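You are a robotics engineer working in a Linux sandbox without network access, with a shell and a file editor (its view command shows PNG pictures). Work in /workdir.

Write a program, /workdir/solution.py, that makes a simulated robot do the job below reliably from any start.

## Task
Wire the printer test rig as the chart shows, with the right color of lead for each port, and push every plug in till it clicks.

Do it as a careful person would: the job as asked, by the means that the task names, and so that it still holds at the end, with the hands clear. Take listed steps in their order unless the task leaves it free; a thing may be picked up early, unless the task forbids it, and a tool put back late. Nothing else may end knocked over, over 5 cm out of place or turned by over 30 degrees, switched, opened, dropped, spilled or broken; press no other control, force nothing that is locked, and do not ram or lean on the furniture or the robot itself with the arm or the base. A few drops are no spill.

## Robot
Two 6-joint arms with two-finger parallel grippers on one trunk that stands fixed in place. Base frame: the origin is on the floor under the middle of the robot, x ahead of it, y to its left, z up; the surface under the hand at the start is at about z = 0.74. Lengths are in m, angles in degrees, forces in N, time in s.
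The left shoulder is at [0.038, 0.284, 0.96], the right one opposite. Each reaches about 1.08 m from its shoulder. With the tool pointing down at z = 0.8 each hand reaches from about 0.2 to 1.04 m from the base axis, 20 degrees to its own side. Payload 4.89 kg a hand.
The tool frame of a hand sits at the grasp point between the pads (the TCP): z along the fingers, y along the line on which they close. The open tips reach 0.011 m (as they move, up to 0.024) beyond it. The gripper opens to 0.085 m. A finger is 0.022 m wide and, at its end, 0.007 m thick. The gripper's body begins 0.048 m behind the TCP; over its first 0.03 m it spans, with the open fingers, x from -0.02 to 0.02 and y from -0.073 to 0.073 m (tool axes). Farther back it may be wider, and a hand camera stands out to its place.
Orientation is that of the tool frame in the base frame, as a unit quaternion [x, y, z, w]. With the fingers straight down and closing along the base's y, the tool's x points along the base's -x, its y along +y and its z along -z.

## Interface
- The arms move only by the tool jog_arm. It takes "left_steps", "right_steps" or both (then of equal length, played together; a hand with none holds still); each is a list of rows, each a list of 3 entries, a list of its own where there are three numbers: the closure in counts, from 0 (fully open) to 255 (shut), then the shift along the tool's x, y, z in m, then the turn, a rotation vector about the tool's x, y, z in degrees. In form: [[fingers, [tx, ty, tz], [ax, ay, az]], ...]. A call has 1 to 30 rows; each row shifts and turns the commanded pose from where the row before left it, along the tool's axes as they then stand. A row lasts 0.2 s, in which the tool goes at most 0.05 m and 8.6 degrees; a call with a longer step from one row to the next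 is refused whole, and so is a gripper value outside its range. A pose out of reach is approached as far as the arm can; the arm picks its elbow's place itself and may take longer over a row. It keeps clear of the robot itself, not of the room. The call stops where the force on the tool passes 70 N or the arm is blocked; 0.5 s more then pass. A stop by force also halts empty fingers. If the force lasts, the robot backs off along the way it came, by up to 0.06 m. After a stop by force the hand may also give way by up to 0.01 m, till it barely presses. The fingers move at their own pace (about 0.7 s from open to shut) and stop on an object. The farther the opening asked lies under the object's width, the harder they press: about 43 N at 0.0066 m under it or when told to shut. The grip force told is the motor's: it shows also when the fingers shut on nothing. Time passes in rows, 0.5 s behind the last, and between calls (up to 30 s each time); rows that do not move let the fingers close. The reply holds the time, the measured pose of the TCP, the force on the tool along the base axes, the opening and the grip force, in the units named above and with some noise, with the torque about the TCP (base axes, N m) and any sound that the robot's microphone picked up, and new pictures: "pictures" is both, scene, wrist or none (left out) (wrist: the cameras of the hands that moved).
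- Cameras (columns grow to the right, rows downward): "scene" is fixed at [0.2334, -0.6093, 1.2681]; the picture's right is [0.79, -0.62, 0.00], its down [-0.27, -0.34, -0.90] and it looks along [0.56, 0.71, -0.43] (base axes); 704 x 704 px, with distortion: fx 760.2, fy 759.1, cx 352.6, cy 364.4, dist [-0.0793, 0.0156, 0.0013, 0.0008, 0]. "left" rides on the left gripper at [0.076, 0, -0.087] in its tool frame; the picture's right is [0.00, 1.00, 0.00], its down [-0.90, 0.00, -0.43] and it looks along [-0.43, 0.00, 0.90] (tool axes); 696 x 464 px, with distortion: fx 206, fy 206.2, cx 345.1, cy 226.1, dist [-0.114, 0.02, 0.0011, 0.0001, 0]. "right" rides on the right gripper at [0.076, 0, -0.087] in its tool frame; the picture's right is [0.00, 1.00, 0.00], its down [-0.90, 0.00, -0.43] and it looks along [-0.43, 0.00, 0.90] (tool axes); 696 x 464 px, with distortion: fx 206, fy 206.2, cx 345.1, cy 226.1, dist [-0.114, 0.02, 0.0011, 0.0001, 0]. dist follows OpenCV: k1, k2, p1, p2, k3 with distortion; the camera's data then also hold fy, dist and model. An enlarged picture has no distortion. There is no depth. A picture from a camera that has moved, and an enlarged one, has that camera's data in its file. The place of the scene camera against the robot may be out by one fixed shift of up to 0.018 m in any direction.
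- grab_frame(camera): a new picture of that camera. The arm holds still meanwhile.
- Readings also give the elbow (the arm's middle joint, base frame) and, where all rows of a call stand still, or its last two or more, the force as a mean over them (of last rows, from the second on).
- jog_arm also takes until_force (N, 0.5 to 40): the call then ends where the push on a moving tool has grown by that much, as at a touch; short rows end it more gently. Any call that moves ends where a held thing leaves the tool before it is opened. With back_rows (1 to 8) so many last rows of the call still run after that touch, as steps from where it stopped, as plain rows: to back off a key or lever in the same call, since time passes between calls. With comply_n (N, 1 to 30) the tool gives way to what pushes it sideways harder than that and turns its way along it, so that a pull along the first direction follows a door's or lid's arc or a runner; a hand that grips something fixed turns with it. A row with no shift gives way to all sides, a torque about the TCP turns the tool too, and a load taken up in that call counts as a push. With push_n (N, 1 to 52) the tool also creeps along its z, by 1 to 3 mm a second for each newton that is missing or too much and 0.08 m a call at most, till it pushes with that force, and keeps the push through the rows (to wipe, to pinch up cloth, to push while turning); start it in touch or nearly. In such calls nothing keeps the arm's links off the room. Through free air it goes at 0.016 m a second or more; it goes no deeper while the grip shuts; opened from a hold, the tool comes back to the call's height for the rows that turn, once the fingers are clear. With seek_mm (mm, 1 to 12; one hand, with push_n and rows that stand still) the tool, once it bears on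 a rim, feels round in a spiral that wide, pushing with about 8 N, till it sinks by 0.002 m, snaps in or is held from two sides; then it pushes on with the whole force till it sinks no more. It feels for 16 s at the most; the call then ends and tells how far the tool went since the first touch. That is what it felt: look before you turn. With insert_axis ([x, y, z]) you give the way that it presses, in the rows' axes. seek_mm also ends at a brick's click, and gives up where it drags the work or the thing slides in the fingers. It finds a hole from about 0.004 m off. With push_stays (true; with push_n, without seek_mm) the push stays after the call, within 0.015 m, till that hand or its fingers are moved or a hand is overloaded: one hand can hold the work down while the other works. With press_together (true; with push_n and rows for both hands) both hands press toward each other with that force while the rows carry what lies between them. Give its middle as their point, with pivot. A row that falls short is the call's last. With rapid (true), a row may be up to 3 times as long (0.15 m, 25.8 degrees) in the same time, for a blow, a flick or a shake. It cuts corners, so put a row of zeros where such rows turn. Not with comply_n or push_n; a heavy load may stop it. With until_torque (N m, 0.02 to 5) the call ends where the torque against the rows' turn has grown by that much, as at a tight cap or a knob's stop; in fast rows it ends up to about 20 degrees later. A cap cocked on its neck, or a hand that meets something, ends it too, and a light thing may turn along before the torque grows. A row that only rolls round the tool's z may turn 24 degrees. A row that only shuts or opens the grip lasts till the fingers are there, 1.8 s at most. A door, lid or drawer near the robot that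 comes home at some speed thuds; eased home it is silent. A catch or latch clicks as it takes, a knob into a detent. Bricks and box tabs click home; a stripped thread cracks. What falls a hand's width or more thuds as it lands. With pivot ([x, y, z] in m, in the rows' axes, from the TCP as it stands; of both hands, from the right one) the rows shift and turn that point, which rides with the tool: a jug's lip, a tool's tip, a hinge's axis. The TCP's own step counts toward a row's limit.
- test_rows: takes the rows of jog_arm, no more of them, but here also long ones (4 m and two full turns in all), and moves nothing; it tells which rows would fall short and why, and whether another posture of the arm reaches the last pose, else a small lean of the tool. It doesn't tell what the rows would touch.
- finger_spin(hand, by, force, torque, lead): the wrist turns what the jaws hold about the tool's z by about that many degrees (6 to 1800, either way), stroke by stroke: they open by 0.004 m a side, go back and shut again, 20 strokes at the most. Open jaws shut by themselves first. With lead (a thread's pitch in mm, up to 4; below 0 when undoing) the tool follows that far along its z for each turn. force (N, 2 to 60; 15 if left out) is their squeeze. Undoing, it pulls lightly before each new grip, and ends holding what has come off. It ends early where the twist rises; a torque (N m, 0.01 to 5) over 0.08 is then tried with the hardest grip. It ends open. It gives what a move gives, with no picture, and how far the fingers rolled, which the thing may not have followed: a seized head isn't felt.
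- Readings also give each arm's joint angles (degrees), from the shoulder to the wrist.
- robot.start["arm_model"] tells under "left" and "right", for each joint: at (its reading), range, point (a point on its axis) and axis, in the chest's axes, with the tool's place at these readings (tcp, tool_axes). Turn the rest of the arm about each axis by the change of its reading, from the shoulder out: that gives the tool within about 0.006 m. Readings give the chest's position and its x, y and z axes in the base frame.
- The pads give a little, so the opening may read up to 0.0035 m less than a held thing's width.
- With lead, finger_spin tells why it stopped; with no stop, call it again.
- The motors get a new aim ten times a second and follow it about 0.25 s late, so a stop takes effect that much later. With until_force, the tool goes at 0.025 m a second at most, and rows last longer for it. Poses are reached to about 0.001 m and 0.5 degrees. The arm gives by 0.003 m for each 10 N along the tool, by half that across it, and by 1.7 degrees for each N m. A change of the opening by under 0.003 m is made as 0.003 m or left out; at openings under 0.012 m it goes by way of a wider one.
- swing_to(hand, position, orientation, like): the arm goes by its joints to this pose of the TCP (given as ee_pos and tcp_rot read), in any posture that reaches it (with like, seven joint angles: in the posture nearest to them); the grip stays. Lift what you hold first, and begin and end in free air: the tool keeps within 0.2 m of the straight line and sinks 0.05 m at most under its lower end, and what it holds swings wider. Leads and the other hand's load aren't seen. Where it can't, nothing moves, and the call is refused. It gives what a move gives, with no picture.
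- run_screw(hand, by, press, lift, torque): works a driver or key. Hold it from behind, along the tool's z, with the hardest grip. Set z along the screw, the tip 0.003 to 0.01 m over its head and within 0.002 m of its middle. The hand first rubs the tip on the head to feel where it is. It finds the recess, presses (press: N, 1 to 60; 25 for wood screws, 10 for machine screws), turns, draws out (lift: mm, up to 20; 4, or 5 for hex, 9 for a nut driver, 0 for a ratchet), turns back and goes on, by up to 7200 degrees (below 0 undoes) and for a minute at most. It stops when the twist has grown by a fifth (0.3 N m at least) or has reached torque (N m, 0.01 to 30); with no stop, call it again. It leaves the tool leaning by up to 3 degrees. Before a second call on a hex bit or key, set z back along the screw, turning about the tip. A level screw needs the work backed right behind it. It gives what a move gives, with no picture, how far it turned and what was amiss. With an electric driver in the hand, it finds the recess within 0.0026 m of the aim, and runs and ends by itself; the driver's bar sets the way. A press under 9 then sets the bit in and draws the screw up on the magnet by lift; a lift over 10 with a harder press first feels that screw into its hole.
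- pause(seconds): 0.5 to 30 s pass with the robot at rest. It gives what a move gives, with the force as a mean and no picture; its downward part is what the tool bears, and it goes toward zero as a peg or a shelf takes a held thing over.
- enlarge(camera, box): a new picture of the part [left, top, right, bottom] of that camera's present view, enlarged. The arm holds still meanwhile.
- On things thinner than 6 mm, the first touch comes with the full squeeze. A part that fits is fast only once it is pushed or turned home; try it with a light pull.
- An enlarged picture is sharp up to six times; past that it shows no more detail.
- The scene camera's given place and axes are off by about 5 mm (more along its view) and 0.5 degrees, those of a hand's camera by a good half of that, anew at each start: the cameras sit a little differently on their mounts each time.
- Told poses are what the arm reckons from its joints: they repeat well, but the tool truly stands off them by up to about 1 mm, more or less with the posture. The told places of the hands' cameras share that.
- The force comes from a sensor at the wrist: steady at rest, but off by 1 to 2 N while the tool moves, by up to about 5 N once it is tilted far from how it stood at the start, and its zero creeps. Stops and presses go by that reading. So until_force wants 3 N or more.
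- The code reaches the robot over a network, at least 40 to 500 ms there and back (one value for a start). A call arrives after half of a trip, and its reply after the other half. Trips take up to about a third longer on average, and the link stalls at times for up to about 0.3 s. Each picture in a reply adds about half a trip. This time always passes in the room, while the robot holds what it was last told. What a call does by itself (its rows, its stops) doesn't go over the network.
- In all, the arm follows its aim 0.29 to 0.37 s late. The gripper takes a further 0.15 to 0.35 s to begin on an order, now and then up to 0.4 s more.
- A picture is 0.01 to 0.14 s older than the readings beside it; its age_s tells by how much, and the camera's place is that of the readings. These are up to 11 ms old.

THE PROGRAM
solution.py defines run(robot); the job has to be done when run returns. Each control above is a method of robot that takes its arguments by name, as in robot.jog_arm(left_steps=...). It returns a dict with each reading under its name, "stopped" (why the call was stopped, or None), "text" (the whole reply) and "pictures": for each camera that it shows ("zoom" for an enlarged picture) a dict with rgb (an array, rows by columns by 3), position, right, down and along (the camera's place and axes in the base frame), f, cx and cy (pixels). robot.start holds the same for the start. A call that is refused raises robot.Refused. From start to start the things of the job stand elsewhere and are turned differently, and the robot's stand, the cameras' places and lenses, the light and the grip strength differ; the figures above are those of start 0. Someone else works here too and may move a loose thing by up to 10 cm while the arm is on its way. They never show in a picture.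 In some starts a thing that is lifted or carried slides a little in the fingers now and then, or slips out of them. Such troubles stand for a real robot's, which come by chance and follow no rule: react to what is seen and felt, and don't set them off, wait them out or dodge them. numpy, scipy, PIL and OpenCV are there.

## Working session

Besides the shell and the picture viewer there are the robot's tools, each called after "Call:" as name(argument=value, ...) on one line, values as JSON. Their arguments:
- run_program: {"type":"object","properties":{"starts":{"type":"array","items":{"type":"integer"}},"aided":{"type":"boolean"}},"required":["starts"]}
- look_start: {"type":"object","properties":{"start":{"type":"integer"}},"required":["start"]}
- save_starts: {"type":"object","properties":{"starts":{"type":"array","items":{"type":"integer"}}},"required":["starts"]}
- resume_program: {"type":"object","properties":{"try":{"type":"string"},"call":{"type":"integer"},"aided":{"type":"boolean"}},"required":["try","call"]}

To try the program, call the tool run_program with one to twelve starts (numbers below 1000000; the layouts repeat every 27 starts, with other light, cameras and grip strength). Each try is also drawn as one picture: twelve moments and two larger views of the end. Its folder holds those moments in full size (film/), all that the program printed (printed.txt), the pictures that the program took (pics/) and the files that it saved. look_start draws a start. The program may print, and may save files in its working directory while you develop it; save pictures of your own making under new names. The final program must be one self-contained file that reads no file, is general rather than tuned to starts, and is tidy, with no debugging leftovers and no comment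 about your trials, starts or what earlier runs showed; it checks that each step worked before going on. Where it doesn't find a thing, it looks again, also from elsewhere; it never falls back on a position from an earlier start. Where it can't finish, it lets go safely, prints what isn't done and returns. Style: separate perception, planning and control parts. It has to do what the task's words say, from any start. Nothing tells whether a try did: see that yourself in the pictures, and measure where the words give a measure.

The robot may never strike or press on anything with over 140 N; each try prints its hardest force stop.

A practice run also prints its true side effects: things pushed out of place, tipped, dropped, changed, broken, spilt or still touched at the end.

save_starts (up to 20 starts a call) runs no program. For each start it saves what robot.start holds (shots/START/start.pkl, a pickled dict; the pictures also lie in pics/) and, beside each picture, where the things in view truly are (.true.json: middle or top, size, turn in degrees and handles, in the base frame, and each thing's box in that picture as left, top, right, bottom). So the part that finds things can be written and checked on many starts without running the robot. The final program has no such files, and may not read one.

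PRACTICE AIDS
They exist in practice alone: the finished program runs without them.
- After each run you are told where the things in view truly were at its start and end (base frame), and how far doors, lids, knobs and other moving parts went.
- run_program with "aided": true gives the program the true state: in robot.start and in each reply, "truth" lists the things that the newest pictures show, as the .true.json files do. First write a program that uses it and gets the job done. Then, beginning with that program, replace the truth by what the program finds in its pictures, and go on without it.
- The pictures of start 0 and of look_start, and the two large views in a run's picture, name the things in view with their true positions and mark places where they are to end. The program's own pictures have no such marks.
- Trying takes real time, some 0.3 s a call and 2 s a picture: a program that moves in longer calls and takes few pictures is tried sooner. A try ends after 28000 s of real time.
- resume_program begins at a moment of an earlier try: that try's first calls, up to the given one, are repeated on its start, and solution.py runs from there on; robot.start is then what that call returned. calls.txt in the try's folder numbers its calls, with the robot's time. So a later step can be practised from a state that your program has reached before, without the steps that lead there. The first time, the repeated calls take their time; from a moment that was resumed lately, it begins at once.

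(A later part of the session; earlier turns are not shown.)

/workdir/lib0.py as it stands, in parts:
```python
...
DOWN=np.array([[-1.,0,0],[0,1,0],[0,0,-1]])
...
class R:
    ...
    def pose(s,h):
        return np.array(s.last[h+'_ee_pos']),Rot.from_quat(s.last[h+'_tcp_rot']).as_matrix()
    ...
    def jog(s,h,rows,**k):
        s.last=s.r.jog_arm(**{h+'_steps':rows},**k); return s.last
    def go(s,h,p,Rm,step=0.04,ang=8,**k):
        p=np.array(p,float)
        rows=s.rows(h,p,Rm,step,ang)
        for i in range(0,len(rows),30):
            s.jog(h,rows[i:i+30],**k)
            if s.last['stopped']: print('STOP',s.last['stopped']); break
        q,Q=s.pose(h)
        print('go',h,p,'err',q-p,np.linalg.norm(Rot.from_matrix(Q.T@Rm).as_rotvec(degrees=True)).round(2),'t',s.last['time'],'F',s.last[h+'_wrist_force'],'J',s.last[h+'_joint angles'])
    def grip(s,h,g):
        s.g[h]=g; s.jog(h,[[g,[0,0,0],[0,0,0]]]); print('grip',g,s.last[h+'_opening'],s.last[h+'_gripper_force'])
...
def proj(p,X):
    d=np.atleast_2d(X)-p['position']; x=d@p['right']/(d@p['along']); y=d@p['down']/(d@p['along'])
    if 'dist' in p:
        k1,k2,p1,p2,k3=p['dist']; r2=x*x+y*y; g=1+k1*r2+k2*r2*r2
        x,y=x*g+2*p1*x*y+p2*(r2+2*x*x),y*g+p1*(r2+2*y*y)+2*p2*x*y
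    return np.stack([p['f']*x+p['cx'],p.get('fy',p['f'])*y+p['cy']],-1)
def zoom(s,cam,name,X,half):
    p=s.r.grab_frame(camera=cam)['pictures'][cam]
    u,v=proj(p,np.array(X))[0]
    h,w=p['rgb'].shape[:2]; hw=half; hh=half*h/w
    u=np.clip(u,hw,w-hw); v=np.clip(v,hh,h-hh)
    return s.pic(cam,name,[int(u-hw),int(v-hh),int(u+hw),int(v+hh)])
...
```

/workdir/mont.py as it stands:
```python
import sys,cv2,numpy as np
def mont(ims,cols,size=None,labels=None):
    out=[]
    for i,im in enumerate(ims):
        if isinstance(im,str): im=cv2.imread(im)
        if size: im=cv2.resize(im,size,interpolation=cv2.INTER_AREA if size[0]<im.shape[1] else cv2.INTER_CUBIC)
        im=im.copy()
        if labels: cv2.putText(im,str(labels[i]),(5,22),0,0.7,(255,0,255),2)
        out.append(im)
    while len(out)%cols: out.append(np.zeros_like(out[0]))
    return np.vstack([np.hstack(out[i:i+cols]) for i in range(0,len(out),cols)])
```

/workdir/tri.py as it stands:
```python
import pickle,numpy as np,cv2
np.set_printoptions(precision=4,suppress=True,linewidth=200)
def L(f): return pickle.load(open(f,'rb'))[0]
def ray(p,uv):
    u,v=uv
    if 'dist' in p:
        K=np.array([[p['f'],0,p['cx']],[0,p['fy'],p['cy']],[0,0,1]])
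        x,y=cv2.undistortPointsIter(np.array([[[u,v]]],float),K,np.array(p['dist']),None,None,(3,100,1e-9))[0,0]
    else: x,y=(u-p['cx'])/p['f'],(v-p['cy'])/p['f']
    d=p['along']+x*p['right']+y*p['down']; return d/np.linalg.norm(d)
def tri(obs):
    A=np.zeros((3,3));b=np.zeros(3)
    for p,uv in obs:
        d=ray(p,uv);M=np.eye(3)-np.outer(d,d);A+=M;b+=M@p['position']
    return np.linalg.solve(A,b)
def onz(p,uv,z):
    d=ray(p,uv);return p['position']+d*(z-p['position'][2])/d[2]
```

View /workdir/v/a.jpg

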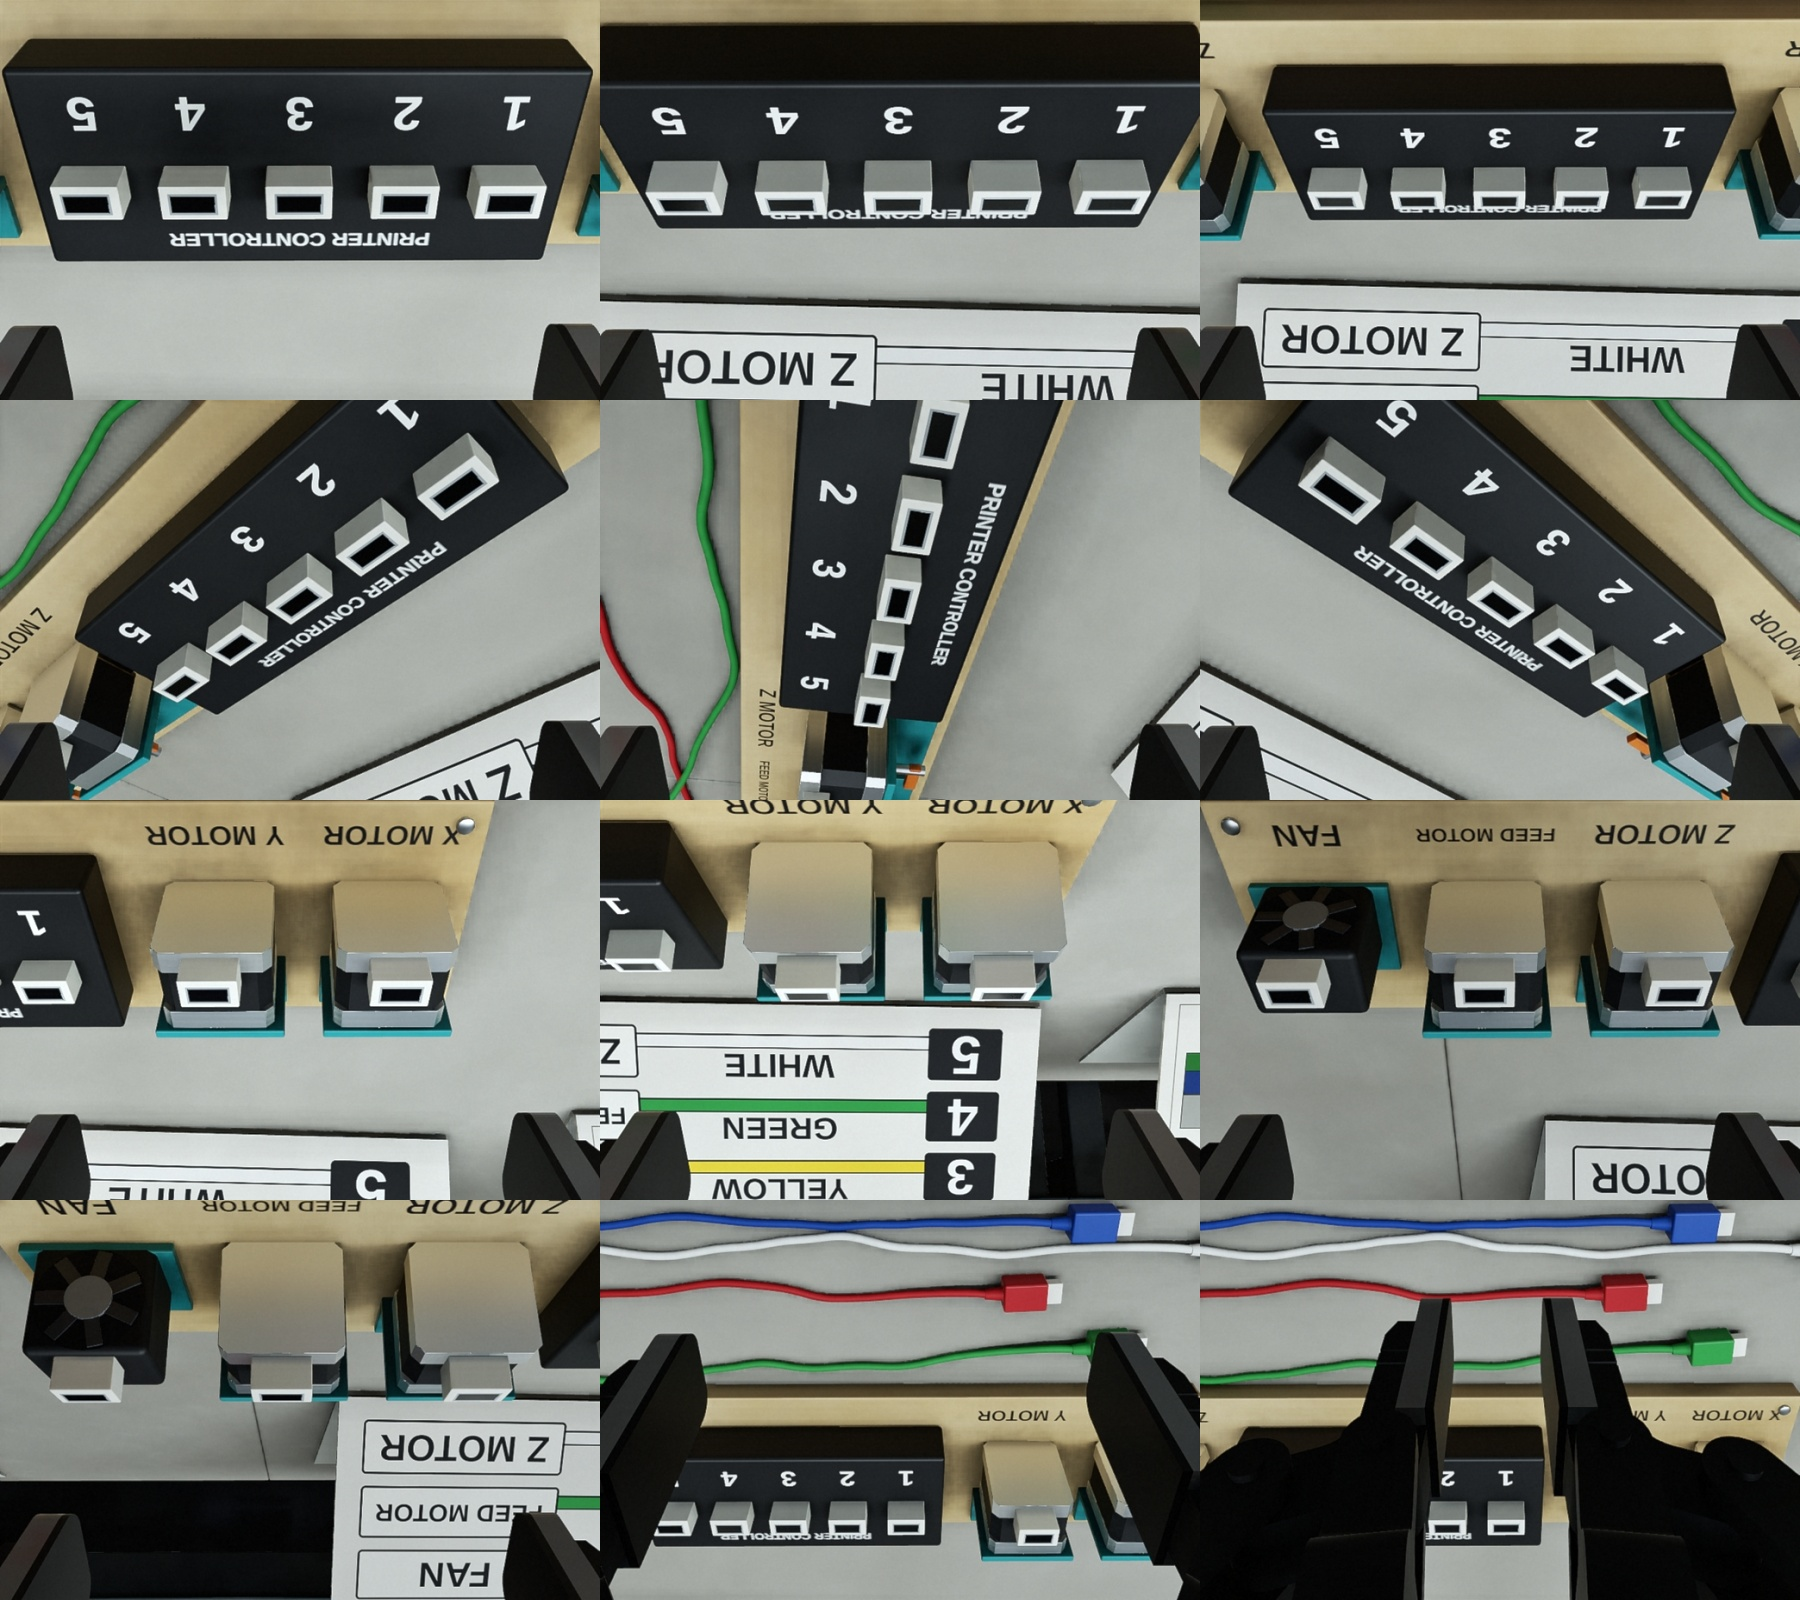

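```bash
cd /workdir; cat > ba.py <<'E'
from tri import *
from scipy.optimize import least_squares
from scipy.spatial.transform import Rotation as Rot
from lib0 import proj
d='runs/004_start0/'
def holes(p):
    g=cv2.cvtColor(p['rgb'],cv2.COLOR_RGB2GRAY); g=cv2.resize(g,None,fx=4,fy=4,interpolation=cv2.INTER_CUBIC)
    m=(g>105).astype(np.uint8)
    cs,h=cv2.findContours(m,cv2.RETR_CCOMP,cv2.CHAIN_APPROX_NONE); out=[]
    for c,hh in zip(cs,h[0]):
        if hh[3]<0 or not 1500<cv2.contourArea(c)<40000: continue
        q=cv2.approxPolyDP(c,0.025*cv2.arcLength(c,True),True)
        if len(q)!=4 or cv2.contourArea(q)<0.85*cv2.contourArea(c): continue
        q=q[:,0].astype(float); c=c[:,0].astype(float); ls=[]
        for i in range(4):
            a,b=q[i],q[(i+1)%4]; t=(c-a)@(b-a)/((b-a)@(b-a)); dd=np.abs((c-a)@np.array([(b-a)[1],-(b-a)[0]]))/np.linalg.norm(b-a)
            s=c[(t>.2)&(t<.8)&(dd<6)]; vx,vy,x0,y0=cv2.fitLine(s.astype(np.float32),cv2.DIST_L2,0,.01,.01)[:,0]
            ls.append(np.cross([x0,y0,1],[x0+vx,y0+vy,1]))
        q=np.array([np.cross(ls[i-1],ls[i]) for i in range(4)]); q=q[:,:2]/q[:,2:]
        out.append((q+.5)/4-.5)
    return out
S=np.array([[.88,.23,.806],[.88,.166,.806]]+[[.895,.104-.032*i,.79] for i in range(5)]+[[.88,-.09,.806],[.88,-.155,.806],[.88,-.22,.806]])
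obs=[]
for k in range(10):
    p=L(d+f'v{k}.pkl')
    for q in holes(p):
        for j in range(10):
            W=np.array([onz(p,uv,S[j,2]) for uv in q]); c=W.mean(0)
            if np.linalg.norm(c-S[j])<0.017 and 0.01<np.ptp(W[:,1])<0.018:
                sg=np.sign(W-c)[:,:2]
                if abs(sg.sum(0)).sum()==0: obs.append((k,p,j,q,sg))
print([(o[0],o[2]) for o in obs])
def cam(p,x):
    Rc=np.stack([p['right'],p['down'],p['along']],1); R2=Rc@Rot.from_rotvec(x[3:6]).as_matrix()
    return dict(p,position=p['position']+Rc@x[:3],right=R2[:,0],down=R2[:,1],along=R2[:,2])
def res(x):
    P=x[9:].reshape(10,3); r=[x[:3]/0.003*.5,x[3:6]/0.005*.5,(P-S).ravel()]
    for k,p,j,q,sg in obs:
        o=sg*x[6:8]/2; c,s=np.cos(x[8]),np.sin(x[8]); o=o@np.array([[c,s],[-s,c]])
        r.append((proj(cam(p,x),P[j]+np.c_[o,np.zeros(4)])-q).ravel())
    return np.concatenate(r)
s=least_squares(res,np.r_[np.zeros(6),.006,.013,0,S.ravel()],x_scale=1e-3,loss='soft_l1')
print(s.x[:9],np.std(res(s.x)));print(s.x[9:].reshape(10,3))
r=res(s.x)[36:].reshape(-1,4,2).mean(1)
for o,e in zip(obs,r): print(o[0],o[2],e.round(2),end=';')
np.save('cal0.npy',s.x)
E
python3 ba.py
```

```text
[(0, 5), (0, 6), (0, 4), (0, 3), (0, 2), (1, 6), (1, 5), (1, 4), (1, 3), (1, 2), (2, 6), (2, 5), (2, 4), (2, 3), (2, 2), (3, 6), (3, 5), (3, 4), (3, 3), (3, 2), (4, 6), (4, 5), (4, 4), (4, 3), (4, 2), (5, 2), (5, 3), (5, 4), (5, 5), (5, 6), (6, 2), (6, 1), (6, 0), (7, 1), (7, 0), (7, 2), (8, 9), (8, 8), (8, 7), (9, 9), (9, 7)]
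[ 0.0005 -0.0034  0.0023 -0.0048  0.0041  0.0021  0.006   0.0132 -0.0077] 0.4480894238021313
[[ 0.8777  0.2351  0.806 ]
 [ 0.8776  0.1701  0.8061]
 [ 0.8945  0.1042  0.7882]
 [ 0.8946  0.0722  0.7881]
 [ 0.8946  0.0401  0.7881]
 [ 0.8947  0.0081  0.7881]
 [ 0.8947 -0.0239  0.7881]
 [ 0.8771 -0.0902  0.8065]
 [ 0.8762 -0.1548  0.8074]
 [ 0.877  -0.2197  0.8066]]
0 5 [0.42 0.  ];0 6 [0.51 0.14];0 4 [0.36 0.16];0 3 [0.23 0.1 ];0 2 [0.09 0.08];1 6 [0.26 0.13];1 5 [0.07 0.04];1 4 [-0.11  0.02];1 3 [-0.26  0.07];1 2 [-0.44  0.06];2 6 [-0.07 -0.08];2 5 [0.06 0.04];2 4 [0.15 0.02];2 3 [0.22 0.09];2 2 [0.3  0.12];3 6 [-0.23  0.04];3 5 [-0.11  0.03];3 4 [-0.02 -0.04];3 3 [ 0.11 -0.09];3 2 [ 0.33 -0.25];4 6 [-0.1   0.15];4 5 [-0.05  0.16];4 4 [-0.12  0.16];4 3 [-0.16  0.14];4 2 [-0.23  0.1 ];5 2 [-0.12 -0.33];5 3 [-0.15 -0.28];5 4 [-0.16 -0.27];5 5 [-0.25 -0.24];5 6 [-0.26 -0.29];6 2 [-0.25  0.1 ];6 1 [-0.11  0.03];6 0 [-0.03  0.02];7 1 [ 0.29 -0.02];7 0 [ 0.11 -0.01];7 2 [0.3  0.09];8 9 [-0.55 -0.03];8 8 [ 0.03 -0.01];8 7 [-0.65  0.06];9 9 [ 0.64 -0.04];9 7 [0.6  0.01];
```

```bash
cd /workdir; cat >> lib0.py <<'E'
def tool_for(o,a,n,phi=45,sa=-0.012,sn=-0.005):
    s,c=np.sin(np.radians(phi)),np.cos(np.radians(phi))
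    z=s*a-c*n; x=c*a+s*n; Rm=np.stack([x,np.cross(z,x),z],1)
    return o+sa*a+sn*n-0.024*z+0.011*x,Rm
UP=np.array([0,0,1.])
def still(s,h,n=2): s.jog(h,[[s.g[h],[0,0,0],[0,0,0]]]*n)
R.still=still
E
cat lib0.py > solution.py; cat >> solution.py <<'E'
SOCK={'X':[.877,.235,.806],'Y':[.877,.170,.806],'Z':[.877,-.09,.806],'E':[.877,-.155,.806],'F':[.877,-.22,.806]}
for i in range(5): SOCK[i+1]=[.8946,.104-.032*i,.788]
def run(robot):
    r=R(robot)
    k=0
    r.go('right',[0.55,-0.35,1.0],DOWN)
    for h,idx,s in [('left',7,3),('right',8,'F'),('left',1,'Y'),('right',2,1)]:
        T=robot.grab_frame(camera='scene')['truth']
        print(T)
        t0=robot.start['truth'][idx]
        t=min([t for t in T if t['name']=='motor plug'],key=lambda t:np.linalg.norm(np.array(t['centre'])-t0['centre']))
        y=np.radians(t['yaw']); a=np.array([-np.sin(y),np.cos(y),0]); o=np.array(t['centre'])+0.0105*a
        p,Rm=tool_for(o,a,UP)
        r.g[h]=175
        r.go(h,p+0.1*UP,Rm)
        r.go(h,p+0.02*UP,Rm)
        r.zoom(h,f'p{k}a',o,58)
        r.go(h,p,Rm,step=0.005,until_force=6)
        r.zoom(h,f'p{k}b',o,58)
        r.grip(h,255)
        r.zoom(h,f'p{k}c',o,58)
        r.go(h,p+0.1*UP,Rm,step=0.02)
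        S=np.array(SOCK[s])
        p,Rm=tool_for(S,-UP,np.array([-1.,0,0]))
        r.go(h,p+0.08*UP-[0.04,0,0],Rm,step=0.02,ang=6)
        r.go(h,p+0.016*UP,Rm,step=0.01)
        r.still(h)
        r.go(h,p+0.016*UP,Rm,step=0.01)
        r.zoom(h,f'p{k}d',S+0.01*UP,58)
        r.zoom('scene',f'p{k}e',S+0.01*UP,58)
        for i in range(10):
            r.jog(h,[[255,(Rm.T@(-0.002*UP)).tolist(),[0,0,0]]],until_force=30)
            print(np.array(r.last[h+'_ee_pos'])-p,r.last[h+'_wrist_force'],r.last[h+'_moment'],r.last['stopped'],[l for l in r.last['text'].split('\n') if 'click' in l or 'sound' in l], list(r.last)[-3:])
            if r.last[h+'_wrist_force'][2]>25: break
        r.zoom(h,f'p{k}f',S+0.01*UP,58)
        r.grip(h,185)
        q,Q=r.pose(h)
        r.go(h,q-0.05*Q[:,2],Q,step=0.01)
        r.go(h,q+[-0.15,0,0.15],Q)
        r.go(h,[0.6,0.3 if h=='left' else -0.3,1.0],DOWN)
        r.zoom('scene',f'p{k}g',[0.8,0.,0.8],200)
        k+=1
E
```

```text
(no output)
```

Call:
run_program(starts=[0], aided=true)

```text
start 0: the program ran to its end; ended at 147 s after 153 calls; force stops 0; side effects: none; picture: runs/005_start0/film.png
truly, at the start (base frame, m): motor lead middle [0.734, -0.03, 0.743]; motor plug middle [0.733, 0.193, 0.746], turned 1.0 degrees; motor plug middle [0.738, -0.254, 0.746], turned -177.0 degrees; motor lead middle [0.785, -0.058, 0.743]; motor plug middle [0.772, 0.164, 0.746], turned 3.0 degrees; motor plug middle [0.814, -0.279, 0.746], turned -174.0 degrees; motor lead middle [0.672, 0.035, 0.743]; motor plug middle [0.67, 0.258, 0.746], turned 0.0 degrees; motor plug middle [0.673, -0.189, 0.746], turned -180.0 degrees; motor lead middle [0.817, -0.008, 0.743]; motor plug middle [0.806, 0.214, 0.746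], turned 5.0 degrees; motor plug middle [0.779, -0.224, 0.746], turned 156.0 degrees; motor lead middle [0.747, 0.041, 0.743]; motor plug middle [0.747, 0.264, 0.746], turned 0.0 degrees; motor plug middle [0.747, -0.183, 0.746], turned -179.0 degrees; servo middle [0.762, -0.36, 0.749], turned -84.0 degrees
truly, at the end (base frame, m): motor lead middle [0.854, 0.03, 0.779]; motor plug middle [0.89, 0.2, 0.793], turned 54.0 degrees; motor plug middle [0.734, -0.149, 0.746], turned 150.0 degrees; motor lead middle [0.785, -0.058, 0.743]; motor plug middle [0.772, 0.164, 0.746], turned 3.0 degrees; motor plug middle [0.814, -0.279, 0.746], turned -174.0 degrees; motor lead middle [0.938, -0.098, 0.883]; motor plug middle [0.896, 0.04, 0.804], turned 90.0 degrees; motor plug middle [0.877, -0.22, 0.817], turned 89.0 degrees; motor lead middle [0.875, 0.099, 0.796]; motor plug middle [0.82, 0.231, 0.746], turned 169.0 degrees; motor plug middle [0.894, 0.104, 0.803], turned 90.0 degrees; motor lead middle [0.747, 0.041, 0.743]; motor plug middle [0.748, 0.264, 0.746], turned -3.0 degrees; motor plug middle [0.748, -0.182, 0.746], turned 178.0 degrees; servo middle [0.762, -0.36, 0.749], turned -84.0 degrees
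.7833 -0.2142  0.8657] err [ 0.0001 -0.0002 -0.0002] 0.19 t 111.8 F [-2.0, -1.1, -1.6] J [15.7, 65.8, 0.0, 30.6, 63.7, 123.0, -40.3]
go right [ 0.7833 -0.2142  0.7857] err [-0.0006 -0.0005 -0.0004] 0.35 t 113.0 F [-1.5, -0.6, -1.3] J [15.7, 69.4, 0.0, 35.2, 71.8, 123.0, -40.2]
go right [ 0.7833 -0.2142  0.7657] err [0.0007 0.0004 0.0003] 0.5 t 114.8 F [-2.3, -0.9, -1.0] J [15.7, 70.2, 0.0, 36.5, 74.7, 123.0, -40.8]
grip 255 0.016 42.5
go right [ 0.7833 -0.2142  0.8657] err [ 0.0003 -0.0002  0.0002] 0.39 t 118.2 F [-1.9, -0.9, -1.4] J [15.6, 66.0, 0.0, 30.1, 63.3, 122.8, -40.6]
go right [0.8349 0.104  0.8892] err [-0.0003 -0.0005 -0.001 ] 0.29 t 122.5 F [2.4, 0.5, 1.6] J [31.3, 59.3, 0.0, 58.6, 158.4, 111.7, 23.0]
go right [0.8749 0.104  0.8252] err [0.0004 0.0007 0.0002] 0.31 t 124.8 F [1.9, 1.0, 1.9] J [29.9, 69.0, 0.0, 48.8, 159.0, 110.7, 22.0]
go right [0.8749 0.104  0.8252] err [0.0003 0.0006 0.    ] 0.5 t 126.7 F [2.2, 0.9, 2.4] J [29.8, 68.9, 0.0, 48.4, 157.8, 110.4, 22.2]
[0.0002 0.0004 0.0138] [2.0, 0.9, 2.0] [-0.1, 0.43, -0.12] None [] ['chest axes', 'truth', 'pictures']
[0.0002 0.0004 0.0117] [1.4, 1.2, 2.0] [-0.11, 0.36, -0.14] None [] ['chest axes', 'truth', 'pictures']
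[-0.0004 -0.0002  0.0105] [1.5, 0.9, 1.7] [-0.09, 0.37, -0.12] None [] ['chest axes', 'truth', 'pictures']
[-0.0002  0.0003  0.0096] [-3.5, -0.2, 6.5] [-0.08, 0.43, -0.1] None [] ['chest axes', 'truth', 'pictures']
[-0.0006  0.      0.0083] [-0.1, 1.3, 6.6] [-0.01, 0.39, -0.06] None [] ['chest axes', 'truth', 'pictures']
[-0.0006  0.0001  0.0081] [-4.6, -1.3, 10.7] [-0.08, 0.41, -0.12] None [] ['chest axes', 'truth', 'pictures']
[-0.0007  0.0003  0.0078] [-4.7, -1.5, 12.0] [-0.15, 0.42, -0.17] None [] ['chest axes', 'truth', 'pictures']
[-0.0007  0.0005  0.0063] [-5.1, -2.0, 14.0] [-0.14, 0.41, -0.16] None [] ['chest axes', 'truth', 'pictures']
[-0.0008  0.0004  0.0058] [-5.2, -2.1, 16.9] [-0.17, 0.41, -0.2] None [] ['chest axes', 'truth', 'pictures']
[-0.0009  0.0003  0.0052] [-5.5, -2.3, 18.6] [-0.17, 0.36, -0.2] None [] ['chest axes', 'truth', 'pictures']
grip 185 0.0235 0.0
go right [0.8384 0.1044 0.8502] err [ 0.0017 -0.     -0.0096] 0.16 t 141.8 F [2.1, 1.1, 1.5] J [31.1, 63.5, 0.0, 57.4, 161.1, 111.4, 23.3]
go right [0.7235 0.1043 0.9646] err [ 0.0001 -0.0005 -0.0001] 0.16 t 143.4 F [2.2, 1.0, 2.1] J [36.0, 43.0, 0.0, 77.1, 158.7, 114.5, 27.4]
go right [ 0.6 -0.3  1. ] err [0.0002 0.0005 0.0012] 0.28 t 147.2 F [0.5, -0.3, 0.4] J [-1.3, 9.4, 0.0, 101.0, 110.4, 90.2, -1.3]
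```

```bash
cd /workdir; grep -vE "^\[\{" runs/005_start0/printed.txt | cut -c1-150 | head -75; python3 -c "
from mont import *
d='runs/005_start0/'
cv2.imwrite('v/a.jpg',mont([d+f'p{k}{n}.png' for k in range(4) for n in 'acdf'],4,(480,320)))
cv2.imwrite('v/b.jpg',mont([d+f'p{k}{n}.png' for n in 'eg' for k in range(4) ],4,(500,500)))
"
```

```text
go right [ 0.55 -0.35  1.  ] err [ 0.     -0.0002 -0.0001] 0.26 t 1.5 F [0.1, 0.3, 0.8] J [-7.6, 1.5, 0.0, 110.0, 111.6, 89.9, -7.6]
go left [0.67   0.2473 0.8657] err [ 0.     -0.      0.0004] 0.32 t 4.9 F [0.8, -0.3, 0.9] J [18.4, 39.4, 0.0, 85.0, 106.5, 132.3, -64.5]
go left [0.67   0.2473 0.7857] err [ 0.0003  0.0002 -0.0002] 0.35 t 6.3 F [1.5, -1.0, 0.5] J [18.4, 45.9, 0.0, 87.5, 116.4, 132.2, -65.1]
go left [0.67   0.2473 0.7657] err [-0.0001  0.0001  0.0001] 0.39 t 8.0 F [0.9, -0.1, 0.6] J [18.4, 48.1, 0.0, 86.9, 116.9, 132.2, -64.3]
grip 255 0.016 42.7
go left [0.67   0.2473 0.8657] err [-0.0005 -0.      0.0002] 0.4 t 11.9 F [1.4, 0.0, 0.8] J [18.3, 39.1, 0.0, 85.4, 107.2, 131.9, -65.1]
go left [0.8349 0.04   0.8892] err [ 0.0002  0.0002 -0.0003] 0.13 t 16.7 F [-0.1, 0.1, -0.7] J [21.4, 49.3, 0.0, 79.5, 171.9, 105.0, 15.4]
go left [0.8749 0.04   0.8252] err [-0.0005  0.0003  0.0007] 0.12 t 19.0 F [-0.5, -0.4, -0.7] J [20.2, 58.5, 0.0, 71.7, 173.5, 104.2, 14.5]
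go left [0.8749 0.04   0.8252] err [ 0.0001 -0.0004 -0.0005] 0.12 t 20.9 F [-0.7, 0.3, -0.6] J [20.3, 58.7, 0.0, 71.5, 173.4, 104.2, 14.6]
[ 0.0002 -0.0003  0.0136] [-0.4, 0.3, -0.9] [-0.06, 0.02, 0.02] None [] ['chest axes', 'truth', 'pictures']
[ 0.     -0.0004  0.0114] [-0.7, -0.5, -0.5] [0.03, 0.0, 0.08] None [] ['chest axes', 'truth', 'pictures']
[-0.0004 -0.0004  0.0099] [-0.2, 0.0, 0.2] [-0.01, 0.1, 0.05] None [] ['chest axes', 'truth', 'pictures']
[-0.0003 -0.0004  0.0089] [-0.2, -0.1, 2.2] [0.01, 0.01, 0.05] None [] ['chest axes', 'truth', 'pictures']
[-0.0004 -0.0003  0.0087] [-0.5, 0.1, 4.9] [0.0, -0.06, 0.06] None [] ['chest axes', 'truth', 'pictures']
[-0.0004 -0.0003  0.0086] [-0.9, 0.6, 8.4] [-0.01, -0.06, 0.08] None [] ['chest axes', 'truth', 'pictures']
[-0.0005 -0.0003  0.0073] [-0.9, 0.4, 8.8] [0.01, -0.11, 0.07] None [] ['chest axes', 'truth', 'pictures']
[-0.0006 -0.0004  0.0064] [-1.1, 0.7, 9.5] [-0.01, -0.19, 0.05] None [] ['chest axes', 'truth', 'pictures']
[-0.0007 -0.0004  0.0059] [-2.0, 1.1, 11.8] [-0.01, -0.19, 0.06] None [] ['chest axes', 'truth', 'pictures']
[-0.0007 -0.0005  0.0052] [-5.2, 3.1, 15.3] [0.03, -0.16, 0.08] None [] ['chest axes', 'truth', 'pictures']
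grip 185 0.0235 0.0
go left [0.8383 0.0396 0.848 ] err [ 0.0012  0.0004 -0.0078] 0.88 t 33.8 F [-0.4, -0.3, -1.1] J [21.3, 54.1, 0.0, 78.7, 175.8, 105.0, 15.5]
go left [0.7242 0.0397 0.9632] err [ 0.0002 -0.0002  0.0003] 0.44 t 35.5 F [-0.8, 0.4, -0.9] J [25.3, 33.2, 0.0, 96.6, 172.5, 107.9, 18.0]
go left [0.6 0.3 1. ] err [-0.0004  0.0003 -0.0001] 0.5 t 37.8 F [-0.1, -0.6, 0.1] J [-1.7, 9.2, 0.0, 101.4, 110.9, 89.6, -1.8]
go right [ 0.6708 -0.1929  0.8657] err [ 0.0003  0.0001 -0.0006] 0.15 t 40.6 F [-1.7, -1.6, -2.1] J [14.0, 56.3, 0.0, 47.1, 60.3, 104.6, -15.1]
go right [ 0.6708 -0.1929  0.7857] err [-0.0005 -0.0002 -0.    ] 0.32 t 41.7 F [-1.8, -1.3, -1.2] J [14.1, 60.5, 0.0, 51.1, 68.4, 104.9, -15.3]
go right [ 0.6708 -0.1929  0.7657] err [0.0003 0.0006 0.0007] 0.24 t 43.4 F [-1.7, -1.5, -1.9] J [14.0, 61.9, 0.0, 51.2, 70.0, 104.5, -15.0]
grip 255 0.016 42.3
go right [ 0.6708 -0.1929  0.8657] err [-0.0001 -0.     -0.0001] 0.38 t 47.0 F [-1.5, -1.0, -2.2] J [14.0, 56.4, 0.0, 47.0, 60.1, 104.8, -14.9]
go right [ 0.8173 -0.22    0.9072] err [0.     0.0005 0.0003] 0.12 t 50.9 F [2.3, 0.7, 1.9] J [6.4, 38.5, 0.0, 98.1, 181.4, 94.4, 4.6]
go right [ 0.8573 -0.22    0.8432] err [-0.0003 -0.0006 -0.0002] 0.31 t 53.2 F [1.7, 1.0, 2.4] J [5.9, 48.5, 0.0, 91.2, 184.7, 94.3, 4.0]
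go right [ 0.8573 -0.22    0.8432] err [ 0.0004  0.0002 -0.0004] 0.24 t 55.1 F [1.8, 1.0, 2.4] J [6.0, 48.6, 0.0, 91.0, 184.5, 94.4, 4.1]
[-0.0004  0.001   0.0138] [2.4, 1.1, 2.3] [-0.12, 0.5, -0.14] None [] ['chest axes', 'truth', 'pictures']
[0.     0.0006 0.0115] [2.4, 0.9, 1.9] [-0.08, 0.44, -0.12] None [] ['chest axes', 'truth', 'pictures']
[-0.0004  0.0003  0.0105] [1.6, 0.4, 3.5] [-0.04, 0.47, -0.07] None [] ['chest axes', 'truth', 'pictures']
[-0.0005  0.0004  0.0094] [2.8, 0.3, 6.3] [-0.08, 0.41, -0.12] None [] ['chest axes', 'truth', 'pictures']
[-0.0006  0.0004  0.0093] [2.0, 0.1, 9.7] [-0.04, 0.41, -0.09] None [] ['chest axes', 'truth', 'pictures']
[-0.0007  0.0002  0.0081] [1.4, 0.0, 10.1] [-0.08, 0.34, -0.09] None [] ['chest axes', 'truth', 'pictures']
[-0.0007  0.0003  0.0081] [-0.6, -1.8, 12.7] [-0.09, 0.37, -0.09] None [] ['chest axes', 'truth', 'pictures']
[-0.0006  0.0002  0.0068] [0.8, -0.1, 13.6] [-0.09, 0.3, -0.11] None [] ['chest axes', 'truth', 'pictures']
[-0.0007  0.0002  0.0062] [-1.4, -2.2, 16.7] [-0.08, 0.28, -0.08] None [] ['chest axes', 'truth', 'pictures']
[-0.0006  0.0002  0.0021] [-1.4, -1.3, 13.5] [-0.11, 0.3, -0.14] None [] ['heard', 'truth', 'pictures']
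grip 185 0.0235 0.1
go right [ 0.821  -0.2198  0.8643] err [ 0.0008  0.0003 -0.006 ] 0.51 t 68.8 F [2.4, 1.2, 1.3] J [6.4, 43.9, 0.0, 97.7, 186.5, 94.6, 4.6]
go right [ 0.7067 -0.2198  0.9793] err [-0.0004 -0.0005 -0.0001] 0.0 t 70.5 F [2.4, 1.1, 1.0] J [7.7, 20.8, 0.0, 114.6, 180.6, 95.4, 5.5]
go right [ 0.6 -0.3  1. ] err [ 0.0005 -0.0003  0.0006] 0.2 t 72.5 F [0.3, -0.2, 0.5] J [-1.6, 9.4, 0.0, 101.0, 110.5, 89.9, -1.7]
go left [0.7332 0.1823 0.8657] err [ 0.0005  0.0005 -0.0009] 0.36 t 76.2 F [1.0, -0.2, 1.5] J [21.3, 50.5, 0.0, 63.2, 92.7, 130.7, -59.9]
go left [0.7332 0.1823 0.7857] err [0.     0.0006 0.0004] 0.46 t 77.3 F [0.4, -0.2, 1.3] J [21.4, 55.9, 0.0, 65.8, 100.8, 131.1, -59.3]
go left [0.7332 0.1823 0.7657] err [0.0005 0.0002 0.0023] 0.31 t 79.2 F [0.3, 1.0, 5.4] J [21.3, 57.3, 0.0, 66.0, 102.5, 130.8, -59.6]
grip 255 0.016 42.7
go left [0.7332 0.1823 0.8657] err [-0.0004 -0.0001 -0.0018] 0.31 t 82.8 F [1.0, -1.1, 0.9] J [21.4, 50.5, 0.0, 63.4, 92.8, 130.6, -59.6]
go left [0.8173 0.17   0.9072] err [-0.0003 -0.0006 -0.0007] 0.12 t 87.5 F [-0.8, 0.2, -1.2] J [11.0, 40.2, 0.0, 94.8, 179.5, 97.7, 7.8]
go left [0.8573 0.17   0.8432] err [0.0004 0.0003 0.    ] 0.12 t 89.8 F [0.0, -0.1, -0.8] J [10.3, 49.9, 0.0, 87.7, 182.1, 97.2, 7.1]
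go left [0.8573 0.17   0.8432] err [0.0003 0.0002 0.    ] 0.12 t 91.7 F [-0.2, -0.2, -0.7] J [10.3, 49.9, 0.0, 87.7, 182.1, 97.2, 7.2]
[0.0004 0.0003 0.0136] [-0.4, -0.1, -0.5] [-0.01, 0.05, 0.07] None [] ['chest axes', 'truth', 'pictures']
[0.0001 0.0002 0.0118] [-0.5, 0.6, -0.7] [-0.09, 0.02, 0.01] None [] ['chest axes', 'truth', 'pictures']
[0.     0.0001 0.0099] [-0.8, 0.7, 0.0] [-0.08, 0.02, -0.03] None [] ['chest axes', 'truth', 'pictures']
[-0.0001  0.0002  0.0098] [-1.0, 0.7, 2.9] [-0.09, -0.05, -0.02] None [] ['chest axes', 'truth', 'pictures']
[-0.0002  0.0001  0.0097] [-1.4, 0.1, 7.0] [-0.04, -0.06, 0.04] None [] ['chest axes', 'truth', 'pictures']
[-0.0003  0.0001  0.0096] [-1.5, 0.2, 9.8] [-0.04, -0.15, 0.07] None [] ['chest axes', 'truth', 'pictures']
[-0.0003  0.0001  0.0096] [-1.7, 0.5, 11.6] [-0.07, -0.16, 0.06] None [] ['chest axes', 'truth', 'pictures']
[-0.0004  0.0001  0.0095] [-2.3, 0.8, 14.8] [-0.08, -0.2, 0.05] None [] ['chest axes', 'truth', 'pictures']
[-0.0005  0.0003  0.0092] [-3.1, 0.9, 17.5] [-0.07, -0.28, 0.06] None [] ['chest axes', 'truth', 'pictures']
[-0.0006  0.0003  0.0091] [-3.5, 1.0, 20.6] [-0.04, -0.31, 0.07] None [] ['chest axes', 'truth', 'pictures']
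grip 185 0.0235 0.0
go left [0.8207 0.17   0.8696] err [ 0.0011  0.0002 -0.0111] 1.5 t 104.8 F [0.3, 0.3, -1.1] J [10.9, 45.4, 0.0, 94.4, 184.2, 97.7, 7.7]
go left [0.7069 0.1701 0.9851] err [0.0005 0.0006 0.    ] 0.36 t 106.5 F [0.5, 0.0, -1.4] J [13.4, 22.7, 0.0, 111.0, 179.0, 99.8, 10.2]
go left [0.6 0.3 1. ] err [-0.0002 -0.0005  0.0008] 0.34 t 108.5 F [0.2, -0.5, -0.4] J [-1.5, 9.2, 0.0, 101.2, 110.6, 89.8, -1.4]
go right [ 0.7833 -0.2142  0.8657] err [ 0.0001 -0.0002 -0.0002] 0.19 t 111.8 F [-2.0, -1.1, -1.6] J [15.7, 65.8, 0.0, 30.6, 63.7, 123.0, -40.3]
go right [ 0.7833 -0.2142  0.7857] err [-0.0006 -0.0005 -0.0004] 0.35 t 113.0 F [-1.5, -0.6, -1.3] J [15.7, 69.4, 0.0, 35.2, 71.8, 123.0, -40.2]
go right [ 0.7833 -0.2142  0.7657] err [0.0007 0.0004 0.0003] 0.5 t 114.8 F [-2.3, -0.9, -1.0] J [15.7, 70.2, 0.0, 36.5, 74.7, 123.0, -40.8]
grip 255 0.016 42.5
go right [ 0.7833 -0.2142  0.8657] err [ 0.0003 -0.0002  0.0002] 0.39 t 118.2 F [-1.9, -0.9, -1.4] J [15.6, 66.0, 0.0, 30.1, 63.3, 122.8, -40.6]
go right [0.8349 0.104  0.8892] err [-0.0003 -0.0005 -0.001 ] 0.29 t 122.5 F [2.4, 0.5, 1.6] J [31.3, 59.3, 0.0, 58.6, 158.4, 111.7, 23.0]
go right [0.8749 0.104  0.8252] err [0.0004 0.0007 0.0002] 0.31 t 124.8 F [1.9, 1.0, 1.9] J [29.9, 69.0, 0.0, 48.8, 159.0, 110.7, 22.0]
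go right [0.8749 0.104  0.8252] err [0.0003 0.0006 0.    ] 0.5 t 126.7 F [2.2, 0.9, 2.4] J [29.8, 68.9, 0.0, 48.4, 157.8, 110.4, 22.2]
```

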